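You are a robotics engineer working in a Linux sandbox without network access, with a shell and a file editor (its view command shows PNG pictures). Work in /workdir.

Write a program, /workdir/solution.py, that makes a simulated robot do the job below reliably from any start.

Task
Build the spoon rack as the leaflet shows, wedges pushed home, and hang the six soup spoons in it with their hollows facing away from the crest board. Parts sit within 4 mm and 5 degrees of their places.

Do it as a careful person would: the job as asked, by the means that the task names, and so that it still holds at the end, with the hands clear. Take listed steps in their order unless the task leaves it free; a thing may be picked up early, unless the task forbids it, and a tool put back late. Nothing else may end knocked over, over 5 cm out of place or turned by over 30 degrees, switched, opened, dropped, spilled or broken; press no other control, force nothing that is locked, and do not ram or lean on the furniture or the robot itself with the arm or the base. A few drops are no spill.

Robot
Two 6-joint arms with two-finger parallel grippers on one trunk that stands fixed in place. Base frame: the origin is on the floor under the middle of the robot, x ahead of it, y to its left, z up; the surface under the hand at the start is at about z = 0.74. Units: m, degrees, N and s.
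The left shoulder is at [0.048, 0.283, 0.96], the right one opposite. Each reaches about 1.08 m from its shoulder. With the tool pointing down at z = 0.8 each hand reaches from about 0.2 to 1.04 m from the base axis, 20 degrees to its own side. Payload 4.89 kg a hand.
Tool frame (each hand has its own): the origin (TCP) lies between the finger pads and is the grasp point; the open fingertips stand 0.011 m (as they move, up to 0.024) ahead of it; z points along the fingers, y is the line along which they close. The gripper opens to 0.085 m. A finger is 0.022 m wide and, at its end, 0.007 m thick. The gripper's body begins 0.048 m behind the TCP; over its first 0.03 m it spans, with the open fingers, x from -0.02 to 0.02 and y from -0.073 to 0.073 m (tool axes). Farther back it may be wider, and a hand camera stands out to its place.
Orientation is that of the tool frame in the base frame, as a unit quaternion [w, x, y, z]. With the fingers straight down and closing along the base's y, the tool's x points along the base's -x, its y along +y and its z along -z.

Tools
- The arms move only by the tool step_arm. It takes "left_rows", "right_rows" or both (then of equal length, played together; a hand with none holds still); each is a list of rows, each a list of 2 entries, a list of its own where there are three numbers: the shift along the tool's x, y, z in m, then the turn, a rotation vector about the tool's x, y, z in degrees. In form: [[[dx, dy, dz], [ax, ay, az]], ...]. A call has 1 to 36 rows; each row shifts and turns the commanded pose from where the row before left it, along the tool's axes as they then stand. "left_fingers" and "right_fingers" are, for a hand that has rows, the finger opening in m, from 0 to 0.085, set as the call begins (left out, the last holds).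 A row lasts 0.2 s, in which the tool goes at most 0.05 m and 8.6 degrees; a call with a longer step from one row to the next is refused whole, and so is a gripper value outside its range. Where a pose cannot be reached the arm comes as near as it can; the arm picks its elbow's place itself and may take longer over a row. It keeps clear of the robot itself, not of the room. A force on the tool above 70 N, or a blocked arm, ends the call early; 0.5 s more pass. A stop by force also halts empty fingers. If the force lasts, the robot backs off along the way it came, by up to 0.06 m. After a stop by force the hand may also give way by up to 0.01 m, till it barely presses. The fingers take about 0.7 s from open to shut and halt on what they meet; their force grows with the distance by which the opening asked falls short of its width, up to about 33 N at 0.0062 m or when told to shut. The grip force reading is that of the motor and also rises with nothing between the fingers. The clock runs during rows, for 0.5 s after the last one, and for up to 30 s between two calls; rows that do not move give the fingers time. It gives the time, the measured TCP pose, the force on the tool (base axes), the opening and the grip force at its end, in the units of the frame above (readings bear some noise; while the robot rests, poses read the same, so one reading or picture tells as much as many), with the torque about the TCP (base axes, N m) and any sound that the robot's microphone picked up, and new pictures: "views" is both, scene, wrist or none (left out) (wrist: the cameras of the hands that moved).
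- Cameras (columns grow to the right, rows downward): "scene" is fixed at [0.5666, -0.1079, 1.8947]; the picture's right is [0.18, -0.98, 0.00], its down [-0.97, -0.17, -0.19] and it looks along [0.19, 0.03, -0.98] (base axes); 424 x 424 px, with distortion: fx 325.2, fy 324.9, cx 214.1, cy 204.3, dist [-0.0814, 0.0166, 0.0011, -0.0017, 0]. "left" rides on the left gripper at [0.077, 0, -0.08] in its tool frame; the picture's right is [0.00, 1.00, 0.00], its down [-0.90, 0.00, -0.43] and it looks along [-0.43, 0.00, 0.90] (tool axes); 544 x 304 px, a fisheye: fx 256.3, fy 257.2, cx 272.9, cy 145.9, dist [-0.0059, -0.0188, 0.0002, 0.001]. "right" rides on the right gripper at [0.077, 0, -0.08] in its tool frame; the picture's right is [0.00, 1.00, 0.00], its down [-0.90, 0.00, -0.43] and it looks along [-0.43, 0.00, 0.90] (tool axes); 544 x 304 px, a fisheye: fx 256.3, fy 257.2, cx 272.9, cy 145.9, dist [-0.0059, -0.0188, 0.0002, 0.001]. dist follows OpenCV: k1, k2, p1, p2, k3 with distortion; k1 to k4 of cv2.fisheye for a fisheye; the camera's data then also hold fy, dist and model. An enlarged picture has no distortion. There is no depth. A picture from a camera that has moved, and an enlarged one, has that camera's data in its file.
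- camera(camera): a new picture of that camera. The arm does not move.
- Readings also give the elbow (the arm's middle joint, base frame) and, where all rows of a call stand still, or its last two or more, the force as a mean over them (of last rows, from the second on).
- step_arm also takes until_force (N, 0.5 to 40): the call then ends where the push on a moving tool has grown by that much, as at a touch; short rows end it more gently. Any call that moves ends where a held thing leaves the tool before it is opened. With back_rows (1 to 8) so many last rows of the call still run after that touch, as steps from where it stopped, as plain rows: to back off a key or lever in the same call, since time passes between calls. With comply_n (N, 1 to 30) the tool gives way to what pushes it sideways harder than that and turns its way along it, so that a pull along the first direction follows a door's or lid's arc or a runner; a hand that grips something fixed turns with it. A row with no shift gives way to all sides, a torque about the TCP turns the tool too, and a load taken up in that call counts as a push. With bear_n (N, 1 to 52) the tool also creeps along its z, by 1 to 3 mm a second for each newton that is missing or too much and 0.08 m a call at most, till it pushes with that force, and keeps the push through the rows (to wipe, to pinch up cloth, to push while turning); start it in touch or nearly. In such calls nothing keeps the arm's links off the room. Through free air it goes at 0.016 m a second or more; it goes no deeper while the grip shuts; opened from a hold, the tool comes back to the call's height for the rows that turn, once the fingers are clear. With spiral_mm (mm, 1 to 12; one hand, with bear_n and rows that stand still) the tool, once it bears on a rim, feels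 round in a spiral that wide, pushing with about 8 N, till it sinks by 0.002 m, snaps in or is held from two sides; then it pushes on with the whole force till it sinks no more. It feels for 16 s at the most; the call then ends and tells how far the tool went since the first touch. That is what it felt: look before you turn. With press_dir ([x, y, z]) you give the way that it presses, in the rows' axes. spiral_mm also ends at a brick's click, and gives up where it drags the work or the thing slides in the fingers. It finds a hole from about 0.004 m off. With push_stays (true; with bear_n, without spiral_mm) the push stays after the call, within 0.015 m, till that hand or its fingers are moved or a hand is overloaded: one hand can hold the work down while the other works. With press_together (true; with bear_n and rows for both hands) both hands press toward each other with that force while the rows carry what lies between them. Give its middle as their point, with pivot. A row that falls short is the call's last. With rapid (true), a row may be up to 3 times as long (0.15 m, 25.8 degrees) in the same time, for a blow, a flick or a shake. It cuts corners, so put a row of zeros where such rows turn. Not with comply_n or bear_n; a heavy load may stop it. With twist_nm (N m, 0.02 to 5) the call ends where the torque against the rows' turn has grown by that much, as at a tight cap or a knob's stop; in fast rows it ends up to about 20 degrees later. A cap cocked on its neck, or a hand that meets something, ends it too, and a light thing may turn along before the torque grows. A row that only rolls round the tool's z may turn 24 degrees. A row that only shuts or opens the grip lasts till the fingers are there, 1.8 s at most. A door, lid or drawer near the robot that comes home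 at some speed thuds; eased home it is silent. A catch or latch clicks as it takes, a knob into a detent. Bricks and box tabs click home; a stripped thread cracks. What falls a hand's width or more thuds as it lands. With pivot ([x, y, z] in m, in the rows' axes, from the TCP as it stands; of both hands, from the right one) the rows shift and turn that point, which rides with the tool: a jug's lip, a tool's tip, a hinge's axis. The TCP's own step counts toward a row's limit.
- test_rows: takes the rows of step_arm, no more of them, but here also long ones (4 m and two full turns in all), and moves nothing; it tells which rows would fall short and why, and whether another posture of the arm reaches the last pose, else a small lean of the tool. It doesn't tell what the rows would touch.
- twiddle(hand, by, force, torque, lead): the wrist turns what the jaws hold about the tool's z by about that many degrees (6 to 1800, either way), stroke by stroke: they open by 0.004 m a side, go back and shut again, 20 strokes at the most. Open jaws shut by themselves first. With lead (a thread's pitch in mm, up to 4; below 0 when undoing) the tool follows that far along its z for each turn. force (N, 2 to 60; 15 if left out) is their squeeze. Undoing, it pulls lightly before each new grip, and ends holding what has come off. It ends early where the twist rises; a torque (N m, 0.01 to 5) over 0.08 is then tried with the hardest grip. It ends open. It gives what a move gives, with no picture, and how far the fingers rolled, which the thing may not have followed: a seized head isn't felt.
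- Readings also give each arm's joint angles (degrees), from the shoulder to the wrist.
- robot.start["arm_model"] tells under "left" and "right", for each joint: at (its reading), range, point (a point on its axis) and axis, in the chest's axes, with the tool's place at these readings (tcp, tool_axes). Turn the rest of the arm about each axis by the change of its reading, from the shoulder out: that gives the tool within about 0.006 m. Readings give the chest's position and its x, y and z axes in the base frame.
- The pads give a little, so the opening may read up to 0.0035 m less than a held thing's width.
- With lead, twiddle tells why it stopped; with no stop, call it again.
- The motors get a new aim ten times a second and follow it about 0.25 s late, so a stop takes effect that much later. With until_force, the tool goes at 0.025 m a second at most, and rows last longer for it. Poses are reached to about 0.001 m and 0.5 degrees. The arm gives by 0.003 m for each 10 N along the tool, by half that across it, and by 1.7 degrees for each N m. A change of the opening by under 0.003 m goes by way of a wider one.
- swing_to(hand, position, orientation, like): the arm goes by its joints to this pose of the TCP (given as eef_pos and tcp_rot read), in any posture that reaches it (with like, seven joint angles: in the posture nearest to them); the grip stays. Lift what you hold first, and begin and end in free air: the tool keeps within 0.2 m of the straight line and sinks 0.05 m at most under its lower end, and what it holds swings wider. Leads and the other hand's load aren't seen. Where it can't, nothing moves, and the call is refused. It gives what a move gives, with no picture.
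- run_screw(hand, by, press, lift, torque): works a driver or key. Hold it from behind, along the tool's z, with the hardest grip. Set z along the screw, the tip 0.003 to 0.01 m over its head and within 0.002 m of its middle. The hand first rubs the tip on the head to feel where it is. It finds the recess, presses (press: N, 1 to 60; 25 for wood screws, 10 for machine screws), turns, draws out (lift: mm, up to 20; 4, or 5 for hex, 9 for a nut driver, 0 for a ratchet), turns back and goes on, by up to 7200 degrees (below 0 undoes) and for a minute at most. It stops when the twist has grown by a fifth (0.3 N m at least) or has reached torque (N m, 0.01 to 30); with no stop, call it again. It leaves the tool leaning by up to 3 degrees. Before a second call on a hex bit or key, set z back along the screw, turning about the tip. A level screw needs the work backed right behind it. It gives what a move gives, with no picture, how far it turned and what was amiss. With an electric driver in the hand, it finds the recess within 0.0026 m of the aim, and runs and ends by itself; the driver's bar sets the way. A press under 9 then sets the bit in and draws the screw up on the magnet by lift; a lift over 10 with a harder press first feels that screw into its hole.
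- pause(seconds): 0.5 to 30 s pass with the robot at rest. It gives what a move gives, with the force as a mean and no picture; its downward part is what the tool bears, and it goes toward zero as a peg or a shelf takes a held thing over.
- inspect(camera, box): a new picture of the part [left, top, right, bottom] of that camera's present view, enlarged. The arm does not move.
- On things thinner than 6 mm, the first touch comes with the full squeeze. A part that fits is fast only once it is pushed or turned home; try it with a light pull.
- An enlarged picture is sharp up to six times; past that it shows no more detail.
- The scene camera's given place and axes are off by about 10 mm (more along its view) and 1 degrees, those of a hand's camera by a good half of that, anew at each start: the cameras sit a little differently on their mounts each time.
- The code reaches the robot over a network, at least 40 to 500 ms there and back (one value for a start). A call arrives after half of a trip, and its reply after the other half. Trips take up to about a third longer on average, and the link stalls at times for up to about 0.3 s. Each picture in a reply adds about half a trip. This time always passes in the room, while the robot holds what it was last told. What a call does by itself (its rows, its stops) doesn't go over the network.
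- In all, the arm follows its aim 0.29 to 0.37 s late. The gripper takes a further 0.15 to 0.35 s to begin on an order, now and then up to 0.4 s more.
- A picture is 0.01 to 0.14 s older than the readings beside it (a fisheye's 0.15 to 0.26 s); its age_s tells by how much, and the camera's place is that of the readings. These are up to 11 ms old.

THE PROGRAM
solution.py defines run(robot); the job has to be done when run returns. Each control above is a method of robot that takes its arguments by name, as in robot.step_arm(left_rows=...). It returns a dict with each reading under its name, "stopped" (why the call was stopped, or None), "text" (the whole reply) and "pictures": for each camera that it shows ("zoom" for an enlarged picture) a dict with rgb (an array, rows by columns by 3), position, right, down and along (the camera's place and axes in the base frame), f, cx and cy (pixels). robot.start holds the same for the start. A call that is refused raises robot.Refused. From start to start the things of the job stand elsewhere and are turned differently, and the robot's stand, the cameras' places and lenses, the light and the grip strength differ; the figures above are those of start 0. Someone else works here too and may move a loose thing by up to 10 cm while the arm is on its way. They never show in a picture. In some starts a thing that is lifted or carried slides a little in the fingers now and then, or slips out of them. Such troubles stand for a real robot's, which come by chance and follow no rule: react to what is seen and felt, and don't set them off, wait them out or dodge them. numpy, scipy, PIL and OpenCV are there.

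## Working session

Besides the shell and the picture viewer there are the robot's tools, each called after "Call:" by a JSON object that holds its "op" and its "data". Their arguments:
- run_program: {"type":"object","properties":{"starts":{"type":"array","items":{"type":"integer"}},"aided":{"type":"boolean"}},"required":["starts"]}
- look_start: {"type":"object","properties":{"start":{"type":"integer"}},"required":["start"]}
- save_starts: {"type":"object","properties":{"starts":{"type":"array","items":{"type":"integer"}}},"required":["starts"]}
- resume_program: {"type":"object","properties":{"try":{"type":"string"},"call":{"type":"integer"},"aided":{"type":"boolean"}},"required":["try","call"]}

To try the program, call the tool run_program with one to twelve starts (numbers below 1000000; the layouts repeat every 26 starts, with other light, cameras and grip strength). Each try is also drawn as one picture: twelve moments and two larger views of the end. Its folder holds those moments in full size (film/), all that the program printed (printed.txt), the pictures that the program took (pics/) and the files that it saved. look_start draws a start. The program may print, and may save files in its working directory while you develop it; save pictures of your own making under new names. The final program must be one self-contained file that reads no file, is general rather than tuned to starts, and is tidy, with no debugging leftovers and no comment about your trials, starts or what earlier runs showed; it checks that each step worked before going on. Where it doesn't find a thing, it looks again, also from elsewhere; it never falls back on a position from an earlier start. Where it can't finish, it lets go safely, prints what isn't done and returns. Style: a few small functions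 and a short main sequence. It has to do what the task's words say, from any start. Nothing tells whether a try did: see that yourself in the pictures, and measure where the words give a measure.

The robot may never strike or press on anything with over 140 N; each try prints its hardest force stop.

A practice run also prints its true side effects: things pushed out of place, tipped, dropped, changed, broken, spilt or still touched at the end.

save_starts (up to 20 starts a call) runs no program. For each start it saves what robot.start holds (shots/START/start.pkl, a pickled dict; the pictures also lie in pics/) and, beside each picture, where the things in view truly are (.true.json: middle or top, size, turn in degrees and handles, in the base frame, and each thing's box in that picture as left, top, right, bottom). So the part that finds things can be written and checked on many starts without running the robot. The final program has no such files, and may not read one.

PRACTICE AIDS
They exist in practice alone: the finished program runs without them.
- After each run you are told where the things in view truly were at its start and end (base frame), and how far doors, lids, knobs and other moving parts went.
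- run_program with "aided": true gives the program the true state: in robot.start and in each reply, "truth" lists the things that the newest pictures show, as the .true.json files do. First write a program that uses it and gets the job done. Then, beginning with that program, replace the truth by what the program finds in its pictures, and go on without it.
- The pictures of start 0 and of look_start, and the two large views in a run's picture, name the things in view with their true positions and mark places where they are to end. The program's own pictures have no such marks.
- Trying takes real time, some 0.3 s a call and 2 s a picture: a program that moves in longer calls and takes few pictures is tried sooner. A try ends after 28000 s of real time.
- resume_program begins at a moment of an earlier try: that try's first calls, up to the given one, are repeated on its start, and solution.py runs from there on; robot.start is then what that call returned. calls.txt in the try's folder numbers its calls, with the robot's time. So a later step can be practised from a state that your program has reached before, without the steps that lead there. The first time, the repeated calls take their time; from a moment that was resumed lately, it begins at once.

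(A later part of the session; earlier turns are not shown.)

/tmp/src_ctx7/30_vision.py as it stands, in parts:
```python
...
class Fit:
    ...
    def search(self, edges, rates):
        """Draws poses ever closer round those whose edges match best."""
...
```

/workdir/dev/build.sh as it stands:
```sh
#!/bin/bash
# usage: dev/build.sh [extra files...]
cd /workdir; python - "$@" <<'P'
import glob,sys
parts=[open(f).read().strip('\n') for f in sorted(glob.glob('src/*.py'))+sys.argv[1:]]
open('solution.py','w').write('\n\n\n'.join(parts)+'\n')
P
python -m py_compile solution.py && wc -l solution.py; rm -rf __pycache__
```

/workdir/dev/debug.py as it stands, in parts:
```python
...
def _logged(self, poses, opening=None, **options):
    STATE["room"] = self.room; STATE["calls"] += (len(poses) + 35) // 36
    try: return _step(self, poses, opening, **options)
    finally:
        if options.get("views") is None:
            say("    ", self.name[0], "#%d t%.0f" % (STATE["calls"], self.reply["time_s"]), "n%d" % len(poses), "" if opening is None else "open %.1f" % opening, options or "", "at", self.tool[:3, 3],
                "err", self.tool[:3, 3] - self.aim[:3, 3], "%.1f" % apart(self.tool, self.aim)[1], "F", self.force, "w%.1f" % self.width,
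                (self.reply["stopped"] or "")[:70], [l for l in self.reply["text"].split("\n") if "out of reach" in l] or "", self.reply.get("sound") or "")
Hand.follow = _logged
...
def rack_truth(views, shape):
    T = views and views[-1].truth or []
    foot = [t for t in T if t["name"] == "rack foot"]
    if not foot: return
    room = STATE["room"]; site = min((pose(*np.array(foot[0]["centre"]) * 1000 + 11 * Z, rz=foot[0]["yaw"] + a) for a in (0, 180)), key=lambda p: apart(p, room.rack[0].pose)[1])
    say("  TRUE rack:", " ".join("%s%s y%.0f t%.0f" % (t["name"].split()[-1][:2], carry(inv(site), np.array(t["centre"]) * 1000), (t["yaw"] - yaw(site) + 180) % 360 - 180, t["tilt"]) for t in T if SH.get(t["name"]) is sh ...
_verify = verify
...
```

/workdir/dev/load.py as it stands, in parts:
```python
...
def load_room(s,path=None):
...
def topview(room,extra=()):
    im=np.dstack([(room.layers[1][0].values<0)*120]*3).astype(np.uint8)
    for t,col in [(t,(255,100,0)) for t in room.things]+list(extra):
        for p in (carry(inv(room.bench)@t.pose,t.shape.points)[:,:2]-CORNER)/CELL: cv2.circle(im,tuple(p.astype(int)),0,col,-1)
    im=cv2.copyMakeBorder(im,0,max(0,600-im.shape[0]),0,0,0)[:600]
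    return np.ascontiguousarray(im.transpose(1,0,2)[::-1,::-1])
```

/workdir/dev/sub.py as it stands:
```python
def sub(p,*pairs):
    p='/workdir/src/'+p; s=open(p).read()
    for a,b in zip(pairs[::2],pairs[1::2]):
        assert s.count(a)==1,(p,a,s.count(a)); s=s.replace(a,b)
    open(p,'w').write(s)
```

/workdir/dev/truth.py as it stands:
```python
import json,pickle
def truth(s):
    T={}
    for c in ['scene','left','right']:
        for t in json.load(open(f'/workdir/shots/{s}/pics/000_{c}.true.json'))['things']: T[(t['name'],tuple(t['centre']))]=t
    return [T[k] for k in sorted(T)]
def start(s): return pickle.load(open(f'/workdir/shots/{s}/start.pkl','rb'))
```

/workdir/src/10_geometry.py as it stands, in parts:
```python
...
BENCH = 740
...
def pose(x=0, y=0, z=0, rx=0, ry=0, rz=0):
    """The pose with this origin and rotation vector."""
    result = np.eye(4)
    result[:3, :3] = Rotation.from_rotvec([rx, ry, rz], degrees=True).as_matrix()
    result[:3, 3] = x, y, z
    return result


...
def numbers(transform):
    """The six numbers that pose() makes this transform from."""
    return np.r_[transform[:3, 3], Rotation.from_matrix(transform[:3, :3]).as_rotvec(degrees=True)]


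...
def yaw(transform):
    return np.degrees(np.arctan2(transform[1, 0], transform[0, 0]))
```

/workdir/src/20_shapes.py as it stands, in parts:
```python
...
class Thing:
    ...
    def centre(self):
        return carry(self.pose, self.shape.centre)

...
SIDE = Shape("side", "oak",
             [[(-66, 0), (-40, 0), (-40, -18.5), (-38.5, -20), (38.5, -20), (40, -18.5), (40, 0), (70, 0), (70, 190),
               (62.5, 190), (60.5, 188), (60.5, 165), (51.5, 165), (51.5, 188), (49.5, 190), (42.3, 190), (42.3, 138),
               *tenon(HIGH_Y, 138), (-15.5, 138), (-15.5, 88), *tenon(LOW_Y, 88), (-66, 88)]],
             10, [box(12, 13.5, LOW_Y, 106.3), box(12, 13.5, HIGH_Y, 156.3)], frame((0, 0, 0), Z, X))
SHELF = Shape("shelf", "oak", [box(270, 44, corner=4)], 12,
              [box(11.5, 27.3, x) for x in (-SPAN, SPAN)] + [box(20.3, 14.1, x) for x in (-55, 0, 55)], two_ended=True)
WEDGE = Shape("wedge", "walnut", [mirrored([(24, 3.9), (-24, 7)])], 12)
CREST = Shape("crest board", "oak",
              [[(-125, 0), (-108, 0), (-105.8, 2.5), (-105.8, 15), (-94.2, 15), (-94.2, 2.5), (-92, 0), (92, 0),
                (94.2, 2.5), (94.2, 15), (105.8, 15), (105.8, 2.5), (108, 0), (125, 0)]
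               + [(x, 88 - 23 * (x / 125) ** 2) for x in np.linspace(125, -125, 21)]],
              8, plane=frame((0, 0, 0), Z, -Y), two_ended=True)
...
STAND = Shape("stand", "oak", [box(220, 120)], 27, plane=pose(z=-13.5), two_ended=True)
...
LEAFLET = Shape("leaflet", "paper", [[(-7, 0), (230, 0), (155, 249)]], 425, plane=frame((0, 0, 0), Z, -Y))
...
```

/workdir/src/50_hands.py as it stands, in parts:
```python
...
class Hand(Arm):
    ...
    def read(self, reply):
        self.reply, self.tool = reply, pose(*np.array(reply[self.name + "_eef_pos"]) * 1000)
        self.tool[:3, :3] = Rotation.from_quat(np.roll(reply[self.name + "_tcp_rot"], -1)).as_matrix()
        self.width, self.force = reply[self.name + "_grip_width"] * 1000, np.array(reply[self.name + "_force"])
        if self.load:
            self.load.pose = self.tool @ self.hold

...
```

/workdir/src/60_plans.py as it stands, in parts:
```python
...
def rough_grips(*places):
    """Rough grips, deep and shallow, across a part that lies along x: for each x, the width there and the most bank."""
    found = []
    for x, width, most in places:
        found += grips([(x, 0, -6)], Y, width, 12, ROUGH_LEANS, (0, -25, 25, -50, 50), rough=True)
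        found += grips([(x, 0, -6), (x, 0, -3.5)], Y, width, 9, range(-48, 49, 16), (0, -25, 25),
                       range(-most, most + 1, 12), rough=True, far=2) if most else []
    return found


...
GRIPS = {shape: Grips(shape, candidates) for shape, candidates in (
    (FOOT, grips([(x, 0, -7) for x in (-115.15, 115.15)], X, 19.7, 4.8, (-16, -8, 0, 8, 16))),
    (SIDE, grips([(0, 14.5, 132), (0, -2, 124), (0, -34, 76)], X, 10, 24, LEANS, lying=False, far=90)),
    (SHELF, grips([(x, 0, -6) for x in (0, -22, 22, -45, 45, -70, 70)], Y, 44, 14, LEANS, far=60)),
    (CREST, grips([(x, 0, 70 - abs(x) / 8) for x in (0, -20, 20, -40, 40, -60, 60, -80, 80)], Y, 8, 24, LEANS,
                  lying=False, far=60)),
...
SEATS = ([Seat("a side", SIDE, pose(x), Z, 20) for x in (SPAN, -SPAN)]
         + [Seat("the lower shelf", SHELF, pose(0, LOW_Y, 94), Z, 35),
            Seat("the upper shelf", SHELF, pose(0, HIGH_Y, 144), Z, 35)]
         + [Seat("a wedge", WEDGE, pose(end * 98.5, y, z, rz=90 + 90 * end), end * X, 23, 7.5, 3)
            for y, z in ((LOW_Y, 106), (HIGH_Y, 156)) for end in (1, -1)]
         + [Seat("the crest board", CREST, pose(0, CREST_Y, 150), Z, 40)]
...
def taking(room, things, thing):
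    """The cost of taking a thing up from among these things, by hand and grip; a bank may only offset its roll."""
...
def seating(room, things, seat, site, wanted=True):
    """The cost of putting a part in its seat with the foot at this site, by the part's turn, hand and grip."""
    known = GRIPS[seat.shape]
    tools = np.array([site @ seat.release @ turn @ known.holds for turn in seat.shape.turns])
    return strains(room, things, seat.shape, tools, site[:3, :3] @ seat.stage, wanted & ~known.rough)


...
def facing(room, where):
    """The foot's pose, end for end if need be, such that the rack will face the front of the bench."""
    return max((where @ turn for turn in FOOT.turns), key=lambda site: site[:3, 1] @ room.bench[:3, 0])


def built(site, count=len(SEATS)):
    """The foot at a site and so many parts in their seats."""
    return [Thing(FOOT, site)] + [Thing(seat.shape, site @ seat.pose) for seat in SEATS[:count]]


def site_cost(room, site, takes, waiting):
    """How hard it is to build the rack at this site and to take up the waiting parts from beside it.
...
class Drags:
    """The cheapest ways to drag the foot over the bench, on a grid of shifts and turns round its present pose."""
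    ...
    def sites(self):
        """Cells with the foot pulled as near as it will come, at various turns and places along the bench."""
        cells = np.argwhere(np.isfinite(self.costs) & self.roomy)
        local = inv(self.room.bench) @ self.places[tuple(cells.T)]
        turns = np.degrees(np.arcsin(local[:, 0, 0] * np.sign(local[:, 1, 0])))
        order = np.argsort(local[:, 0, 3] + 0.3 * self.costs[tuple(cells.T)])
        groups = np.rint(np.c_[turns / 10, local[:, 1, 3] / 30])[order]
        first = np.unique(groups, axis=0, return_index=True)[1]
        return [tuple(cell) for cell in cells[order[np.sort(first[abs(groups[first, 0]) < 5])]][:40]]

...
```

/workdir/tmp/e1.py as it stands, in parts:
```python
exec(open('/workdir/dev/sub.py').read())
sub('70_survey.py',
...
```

```bash
cd /workdir && cat tmp/d1.py; cat tmp/w6.py; cat dev/load.py | head -60
```

```text
# dry run of the whole plan with perfect perception on a kinematic fake robot
exec(open('/workdir/dev/load.py').read())
class Fit:
    def __init__(s,*a,**k): s.support=s.merit=1; s.seen=100; s.motion=np.eye(4); s.state=np.zeros(6)
    def place(s,x): pass
def best_fit(room,things,views,starts,spread,borne=False):
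    things[0].pose=starts[0]
    return Fit()
def review(room,offset=0): pass
Hand.view=lambda self,p: type('V',(),dict(eye=carry(self.tool,MOUNT[:3,3]),tool=self.tool))
_grasp=grasp
def grasp(room,move,views):
    g=move.hand.grip; move.hand.grip=lambda o: g(o or move.grip.width)
    print('   %s %s %s %.1f %s'%(move.thing.shape.name[:7],move.hand.name[0],gname(move.grip),move.cost,'seat' if move.seat else 'to %s'%numbers(move.target)[[0,1,5]].round()),flush=True) if VERB else OUT.append('%s%s%.0f%s'%(move.thing.shape.name[:2],move.hand.name[0].upper(),move.cost,'' if move.seat else '>'))
    _grasp(room,move,views); del move.hand.grip
_fill=fill
def fill(room,seat):
    try: _fill(room,seat)
    except Trouble as e:
        OUT.append('[%s]'%e)
        for h in room.hands: h.load=None
        if any(t.seat is seat for t in room.rack): return
        for t in room.things:
            if t.shape is seat.shape and not t.seat: t.pose=room.rack[0].pose@seat.pose; t.seat=seat; room.rack.append(t); break
def persist(room,step,*a):
    try: step(room,*a)
    except Trouble as e: OUT.append('[%s]'%e)
VERB=sys.argv[1]=='v'
for s in map(int,sys.argv[2:]):
    room=load_room(s); OUT=[]; t0=time.time(); explore=lambda *a: None; Room0=Room; Room=lambda r: room
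    run(room.hands[0].robot); Room=Room0; print(s,'sim%.0f cpu%.0f'%(room.hands[0].robot.state['time_s'],time.time()-t0),' '.join(OUT),flush=True)
exec(open('/workdir/dev/load.py').read())
room=load_room(7); t=max((t for t in room.things if t.shape is WEDGE),key=lambda t:t.centre[0])
takes = {shape: np.max([taking(room, room.things, thing) for thing in room.things if thing.shape is shape], 0) for shape in (SIDE, CREST)}
drags=Drags(room); sh=[x for x in room.things if x.shape is SHELF]
for cell in drags.sites():
    site=facing(room,drags.places[cell]); around=[thing for thing in room.things if thing.shape in (STAND, LEAFLET, CREST)]
    print(numbers(site)[[0,1,5]].round(),'%.1f %.1f %.1f'%(site_cost(room,site,takes,sh),drags.costs[cell]/10,taking(room,built(site,4)+around,t).min()))
import glob,sys
sys.path.insert(0,'/workdir/dev')
for _f in sorted(glob.glob('/workdir/src/*.py')): exec(compile(open(_f).read(),_f,'exec'))
from truth import *
from PIL import Image
import time
np.set_printoptions(precision=2,suppress=True,linewidth=170)
SH={'rack foot':FOOT,'rack side':SIDE,'rack shelf':SHELF,'wedge':WEDGE,'crest board':CREST,'short cherry soup spoon':SHORT_SPOON,'long ash soup spoon':LONG_SPOON}
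def true_things(T):
    out=[]
    for t in T:
        s=SH[t['name']]; c=np.array(t['centre'])*1000
        a=t['yaw']+(180 if s in(WEDGE,LONG_SPOON,SHORT_SPOON) else 0)
        th=Thing(s,pose(*c,rz=a)@pose(*-s.centre)); th.tilt=t['tilt']; out.append(th)
    return out
def draw(view,things,others=(),scale=1,colour=(255,0,255)):
    im=cv2.resize(view.picture['rgb'],None,fx=scale,fy=scale,interpolation=cv2.INTER_CUBIC)
    for t in things:
        e=Edges(view,[t],[o for o in list(things)+list(others) if o is not t],2)
        for p in e.pixels: cv2.circle(im,tuple(np.rint(((p+.5)*scale-.5)*16).astype(int)),10,colour,-1,cv2.LINE_AA,4)
    return im
def montage(ims,cols,out='/workdir/tmp/a.png'):
    w=max(i.shape[1] for i in ims); rows=[]
    for k in range(0,len(ims),cols):
        h=max(i.shape[0] for i in ims[k:k+cols]); r=np.zeros((h,w*cols,3),np.uint8)
        for j,i in enumerate(ims[k:k+cols]): r[:i.shape[0],j*w:j*w+i.shape[1]]=i
        rows.append(r)
    Image.fromarray(np.vstack(rows)).save(out)
import pickle
NAMES={s.name:s for s in (FOOT,SIDE,SHELF,WEDGE,CREST,LONG_SPOON,SHORT_SPOON,STAND)}
NAMES.update({s.name+"%d"%s.high[1]:s for s in UNDERLAYS})
class _L: pass
def records(run):
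    f=open(glob.glob(f'/workdir/runs/{run}/log.pkl')[0],'rb'); R=[]
    while True:
        try: R.append(pickle.load(f))
        except Exception: break
    if 'views' in R[0]: return R[0]['views']
    V=[r for r in R if 'picture' in r]
    for r in R:
        if 'index' in r: V[r['index']].setdefault('fitted',[]).extend(r['fitted'])
    return V
class logged:
    def __init__(self,run): self.R=records(run); self.C={}
    def __len__(self): return len(self.R)
    def __getitem__(self,i):
        if isinstance(i,slice): return [self[k] for k in range(len(self.R))[i]]
        if i not in self.C:
            v=self.R[i]; l=_L(); l.bench=v['bench']; l.error=v['error']; p=dict(v['picture'])
            if p['rgb'].ndim<3: p['rgb']=cv2.imdecode(p['rgb'],1)
            w=View(p,l,v['tcp'],gripper_balls(v['width'])[:-4]) if v['hand']!='scene' else View(p,l)
            w.things=[Thing(NAMES[n],p) for n,p in v['poses'] if n in NAMES]; w.truth=v['truth']; w.hand=v['hand']; w.fitted=[Thing(NAMES[n],p) for n,p in v.get('fitted',[])]; w.load=v.get('load'); w.index=i; w.frame=v.get('frame'); self.C[i]=w
        return self.C[i]
def survey_log(run, calibrated=True):
    D=pickle.load(open(glob.glob(f'/workdir/runs/{run}/log.pkl')[0],'rb')); lenses={}; V=[]
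    for v in D['views']:
        if v['hand'] not in lenses:
            l=lenses[v['hand']]=_L(); l.bench=v['bench']; l.true=[w['error'] for w in D['views'] if w['hand']==v['hand']][-1]
            l.error=l.true.copy() if calibrated else np.zeros(7)
        w=View(v['picture'],lenses[v['hand']],v['tcp'],gripper_balls(v['width'])[:-4]); w.hand=v['hand']; w.truth=v['truth']; w.index=len(V)
```

```bash
cd /workdir && export OMP_NUM_THREADS=1 OPENBLAS_NUM_THREADS=1 && cat > tmp/w7.py <<'E'
exec(open('/workdir/dev/load.py').read())
room=load_room(7); t=max((t for t in room.things if t.shape is WEDGE),key=lambda t:t.centre[0])
takes = {shape: np.max([taking(room, room.things, thing) for thing in room.things if thing.shape is shape], 0) for shape in (SIDE, CREST)}
around=[thing for thing in room.things if thing.shape in (STAND, LEAFLET, CREST)]
print(numbers(room.rack[0].pose), t.centre, yaw(t.pose), numbers(room.bench))
for x,y,a in [(881,-63,-91),(873,-73,-95),(889,-63,-87),(889,-73,-87),(881,-83,-87),(897,-93,-83),(897,-113,-83),(897,-63,-83)]:
    site=pose(x,y,BENCH+22,rz=a); out=[]
    for index, seat in enumerate(SEATS):
        take = takes.get(seat.shape, GRIPS[seat.shape].costs)
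        out.append((take + seating(room, built(site, index) + around, seat, site, take < take.min() + 5)).min())
    print(x,y,a,np.array(out).round(1),'%.1f'%taking(room,built(site,4)+around,t).min(), '%.1f'%taking(room,built(site,1)+around,t).min(),'%.1f'%taking(room,built(site,0)+around,t).min())
topview(room) if 'topview' in globals() else 0
E
python tmp/w7.py; sed -n 60,110p dev/load.py
```

```text
[944.95 -22.69 762.     0.     0.    93.48] [1065.89   82.1   746.4 ] -126.17601916585936 [ 616. -564.  740.    0.    0.    0.]
881 -63 -91 [0.5 0.1 0.  0.3 1.6 0.8 0.  0.3 inf 0.  0.9 0.9 0.  2.  2. ] inf 3.7 3.7
873 -73 -95 [0.5 0.1 0.  0.1 2.  0.8 0.  0.5 inf 0.  0.9 0.9 0.  2.  2. ] 5.1 3.7 3.7
889 -63 -87 [0.8 0.1 0.  0.5 1.9 0.8 0.1 0.2 3.2 0.  0.9 0.9 0.  2.  2. ] inf 3.7 3.7
889 -73 -87 [0.9 0.1 0.  0.5 2.1 0.8 0.1 0.2 3.5 0.  0.9 0.9 0.  2.  2. ] 5.9 3.7 3.7
881 -83 -87 [1.  0.1 0.  0.3 2.1 0.8 0.  0.1 2.8 0.  0.9 0.9 0.  2.  2. ] 4.5 3.7 3.7
897 -93 -83 [2.5 0.1 0.  1.6 2.4 0.8 2.8 0.2 2.7 0.  0.9 0.9 0.  2.  2. ] 4.3 3.7 3.7
897 -113 -83 [inf 0.1 0.  1.2 inf 0.8 2.9 0.3 3.3 0.  0.9 0.9 0.  2.  2. ] 3.7 3.7 3.7
897 -63 -83 [1.4 0.1 0.  0.9 2.  0.8 2.9 0.1 2.2 0.  0.9 0.9 0.  2.  2. ] inf 3.7 3.7
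        w=View(v['picture'],lenses[v['hand']],v['tcp'],gripper_balls(v['width'])[:-4]); w.hand=v['hand']; w.truth=v['truth']; w.index=len(V)
        w.things=[Thing(NAMES[n],p) for n,p in v['poses'] if n in NAMES]; V.append(w)
    room=Room.__new__(Room); room.things=[]; room.layers=[]; room.hands=[]; room.bench=D['bench']
    return room,V
S12=[0,1,2,3,5,6,7,8,13,15,16,22]
exec(open('/workdir/dev/fake.py').read())
NAMES[LEAFLET.name]=LEAFLET
def load_room(s,path=None):
    D=pickle.load(open(path or f'/workdir/tmp/room{s}.pkl','rb')); room=Room(Fake(s)); room.bench,room.length,room.wall=D['bench'],D['length'],-30
    room.layers=[blanket(265)]
    for hand in room.hands: hand.withdraw(); hand.lens.calibrated=not(s in(1,16) and hand.name=='right')
    room.wall=30; room.things=[Thing(NAMES[n],p) for n,p in D['things']]
    room.rack=[t for t in room.things if t.shape is FOOT]; room.stock=[t for t in room.things if t.shape in (STAND,SIDE,CREST)]
    room.layers=[blanket(130,room.length),(Field(D['clutter'],CORNER,CELL),11)]
    for t,k in zip(room.things,D.get('seats',[])):
        if k is not None: t.seat=SEATS[k]; room.rack.append(t)
    return room
def blame(room,hand,tool,opening,skip):
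    j=hand.joints(tool); sl=hand.slack(j)
    if sl<2: return -100+sl,'reach j%d'%np.argmin(np.minimum(j-LIMITS[:,0],LIMITS[:,1]-j))+'=%.0f'%j[np.argmin(np.minimum(j-LIMITS[:,0],LIMITS[:,1]-j))]
    b=hand.balls(j,gripper_balls(opening)); loc=carry(inv(room.bench),b[:,:3]); c={'bench':loc[:,2],'wall':loc[:,1]+room.wall}
    for k,(f,h) in enumerate(room.layers): c['layer%d'%k]=extruded(f(loc),loc[:,2]-h)
    for k,t in enumerate(room.things):
        if t not in skip: c[t.shape.name+str(k)]=t.distance(b[:,:3])
    for o in room.hands:
        if o is not hand:
            idle=o.balls(o.joints(o.rest),gripper_balls(85)); idle=idle[idle[:,3]>20]; c['other arm']=(spatial.distance.cdist(b[:,:3],idle[:,:3])-idle[:,3]).min(1)-15
    n=min(c,key=lambda n:(c[n]-b[:,3]).min()); g=c[n]-b[:,3]; i=g.argmin()
    return g[i],'%s ball%d(r%.0f) sl%.0f'%(n,i,b[i,3],sl)
def why(room,shape,place,lift,skip,top=3):
    out=[]; G=GRIPS[shape]
    for hand in room.hands:
        for g in G.each:
            t=place@g.pose; r=[blame(room,hand,x,g.opening,skip) for x in (t,t@pose(z=-BACK),shifted(t,lift))]
            k=int(np.argmin([r[0][0],r[1][0]-6,r[2][0]-6])); out.append((r[k][0]-6*(k>0),'%s %s k%d %s'%(hand.name[0],gname(g),k,r[k][1])))
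    return ' | '.join('%.0f %s'%o for o in sorted(out,reverse=True)[:top])
def gname(g): return 'w%.0f at%s lean%.0f tw%.0f b%d'%(g.width,(g.hold[:3,3]+g.hold[:3,2]*fingertip(g.width)).round().astype(int),tilt(g.hold@pose(rx=180)),abs(numbers(g.pose@inv(g.hold))[5]),g.bank)
def topview(room,extra=()):
    im=np.dstack([(room.layers[1][0].values<0)*120]*3).astype(np.uint8)
    for t,col in [(t,(255,100,0)) for t in room.things]+list(extra):
        for p in (carry(inv(room.bench)@t.pose,t.shape.points)[:,:2]-CORNER)/CELL: cv2.circle(im,tuple(p.astype(int)),0,col,-1)
    im=cv2.copyMakeBorder(im,0,max(0,600-im.shape[0]),0,0,0)[:600]
    return np.ascontiguousarray(im.transpose(1,0,2)[::-1,::-1])
```

```bash
cd /workdir && export OMP_NUM_THREADS=1 OPENBLAS_NUM_THREADS=1 && python - <<'E'
exec(open('/workdir/dev/sub.py').read())
sub('60_plans.py','(0, -25, 25, -50, 50), rough=True)','(0, -25, 25, -45, 45, -57, 57), rough=True)',
 'np.c_[turns / 10, local[:, 1, 3] / 30]','np.c_[turns / 4, local[:, 1, 3] / 20]',
 'np.sort(first[abs(groups[first, 0]) < 5])]][:40]','np.sort(first[abs(groups[first, 0]) < 12])]][:150]')
E
cat > tmp/w8.py <<'E'
exec(open('/workdir/dev/load.py').read())
for s in map(int,sys.argv[1:]):
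    room=load_room(s); t0=time.time(); 
    takes = {shape: np.max([taking(room, room.things, thing) for thing in room.things if thing.shape is shape], 0) for shape in (SIDE, CREST)}
    waiting = [thing for thing in room.things if thing.shape is SHELF or thing.shape is WEDGE and np.isinf(taking(room, room.things, thing).min())]
    drags=Drags(room); r=[]; t1=time.time()
    for k,cell in enumerate(drags.sites()):
        site=facing(room,drags.places[cell]); r.append((site_cost(room,site,takes,waiting)+drags.costs[cell]/10,k,numbers(site)[[0,1,5]].round()))
    print(s,len(r),'%.0f %.0f s'%(t1-t0,time.time()-t1),[('%.0f'%a,k,b) for a,k,b in sorted(r,key=lambda e:e[0])[:5]])
E
python tmp/w8.py 7 3 2
```

```text
7 108 2 7 s [('63', 15, array([889., -73., -87.])), ('161', 19, array([889.,   7., -87.])), ('162', 16, array([889., -13., -87.])), ('162', 17, array([889., -23., -87.])), ('165', 18, array([889., -43., -87.]))]
3 126 3 14 s [('30', 11, array([836., -76., -89.])), ('30', 20, array([844., -76., -85.])), ('30', 30, array([852., -76., -81.])), ('31', 31, array([852., -76., -77.])), ('31', 4, array([828., -76., -93.]))]
2 33 3 2 s [('inf', 0, array([ 971.,  -30., -134.])), ('inf', 1, array([ 971.,  -40., -130.])), ('inf', 2, array([ 971.,  -40., -126.])), ('inf', 3, array([ 979.,  -20., -134.])), ('inf', 4, array([ 979.,  -50., -134.]))]
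```

```bash
cd /workdir && export OMP_NUM_THREADS=1 OPENBLAS_NUM_THREADS=1 && (timeout 500 python tmp/d1.py q 3 > tmp/o3.txt 2>&1 & timeout 500 python tmp/d1.py q 7 > tmp/o7.txt 2>&1; wait; cat tmp/o3.txt tmp/o7.txt)
```

```text
the rack is built and the spoons hang in it
3 sim928 cpu148 shR27> foR0> siR0 siL0 shR0 shR0 weR1 weL1 weR0 weL7> weL0 crL1 loR0 loR1 loR5> loL1 shR0 shL2 shR11> shR2
the rack is built and the spoons hang in it
7 sim1063 cpu151 shR27> weL5> foR0> siR1 siL0 shR0 shR0 weR2 weL1 weL3> weR0 weL8> weL0 crL3 loR4> loL0 loR1 loR2 shL0 shR4> shL2 shR5> shR2
```

```bash
cd /workdir && cat > dev/sum.py <<'E'
# compact summary of run logs: python dev/sum.py 017 [starts]
import sys,glob,re
for d in sorted(glob.glob('/workdir/runs/%s_start*'%sys.argv[1]),key=lambda d:int(d.split('start')[-1])):
    s=d.split('start')[-1]
    if sys.argv[2:] and s not in sys.argv[2:]: continue
    try: L=open(d+'/log.txt').read().split('\n')
    except OSError: continue
    out=[]; k=0; last={}; t=0; prev=''
    for l in L:
        m=re.search(r' t(\d+) n',l); t=m.group(1) if m else t
        if l.startswith('== fill'): out.append(' '+l.split()[2]+':')
        elif l.startswith('== review'): out.append('(rev)')
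        elif l.startswith(' - grasp'):
            m=re.search(r'(left|right) w(\d+).*lean(\d+) tw(\d+) bank(-?\d+).*cost (\S+) to (seat)?',l); out.append('%s%s%s%s%s'%(m.group(1)[0].upper(),m.group(3),'t' if m.group(4)!='0' else '','b' if m.group(5)!='0' else '','' if m.group(7) else '>'))
        elif l.startswith(' - insert'): k=0
        elif l.startswith(' - peck'): k+=1; out.append('+' if k>1 else '')
        elif l.startswith(' - push_home') and not prev.startswith(' - peck'): out.append('^')
        elif l.startswith('!!'): out.append('['+re.sub(r'\b(the|TROUBLE|cherry|ash|spoon) ?','',l[3:])[:38]+']')
        elif 'TRUE rack' in l:
            for p in re.findall(r'(\w\w)\[([^\]]*)\] y(\S+) t(\d+)',l):
                x,y,z=map(float,p[1].split()); last[p[0],round(x/50),round(y/25)]=(x,y,z,int(p[3]))
        if l.startswith(' - '): prev=l
        if 'out of reach' in l and l.startswith('    '): out.append('{reach}')
        if 'thud' in l: out.append('{thud}')
    print(s,'t=%s'%t,''.join(out),L[-2][:12] if len(L)>1 else '')
    print('    we',[(abs(v[0]),v[3]) for k,v in last.items() if k[0]=='we'],'sp',[(int(v[2]),v[3]-90) for k,v in last.items() if k[0]=='sp'])
E
dev/build.sh dev/debug.py; cp -r src /tmp/src_ctx8; df -h /workdir | tail -1; free -m
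```

```text
1748 solution.py
/dev/vda        252G  2.6G   79G   4% /
               total        used        free      shared  buff/cache   available
Mem:            3987         361        3366          13         480        3626
Swap:              0           0           0
```

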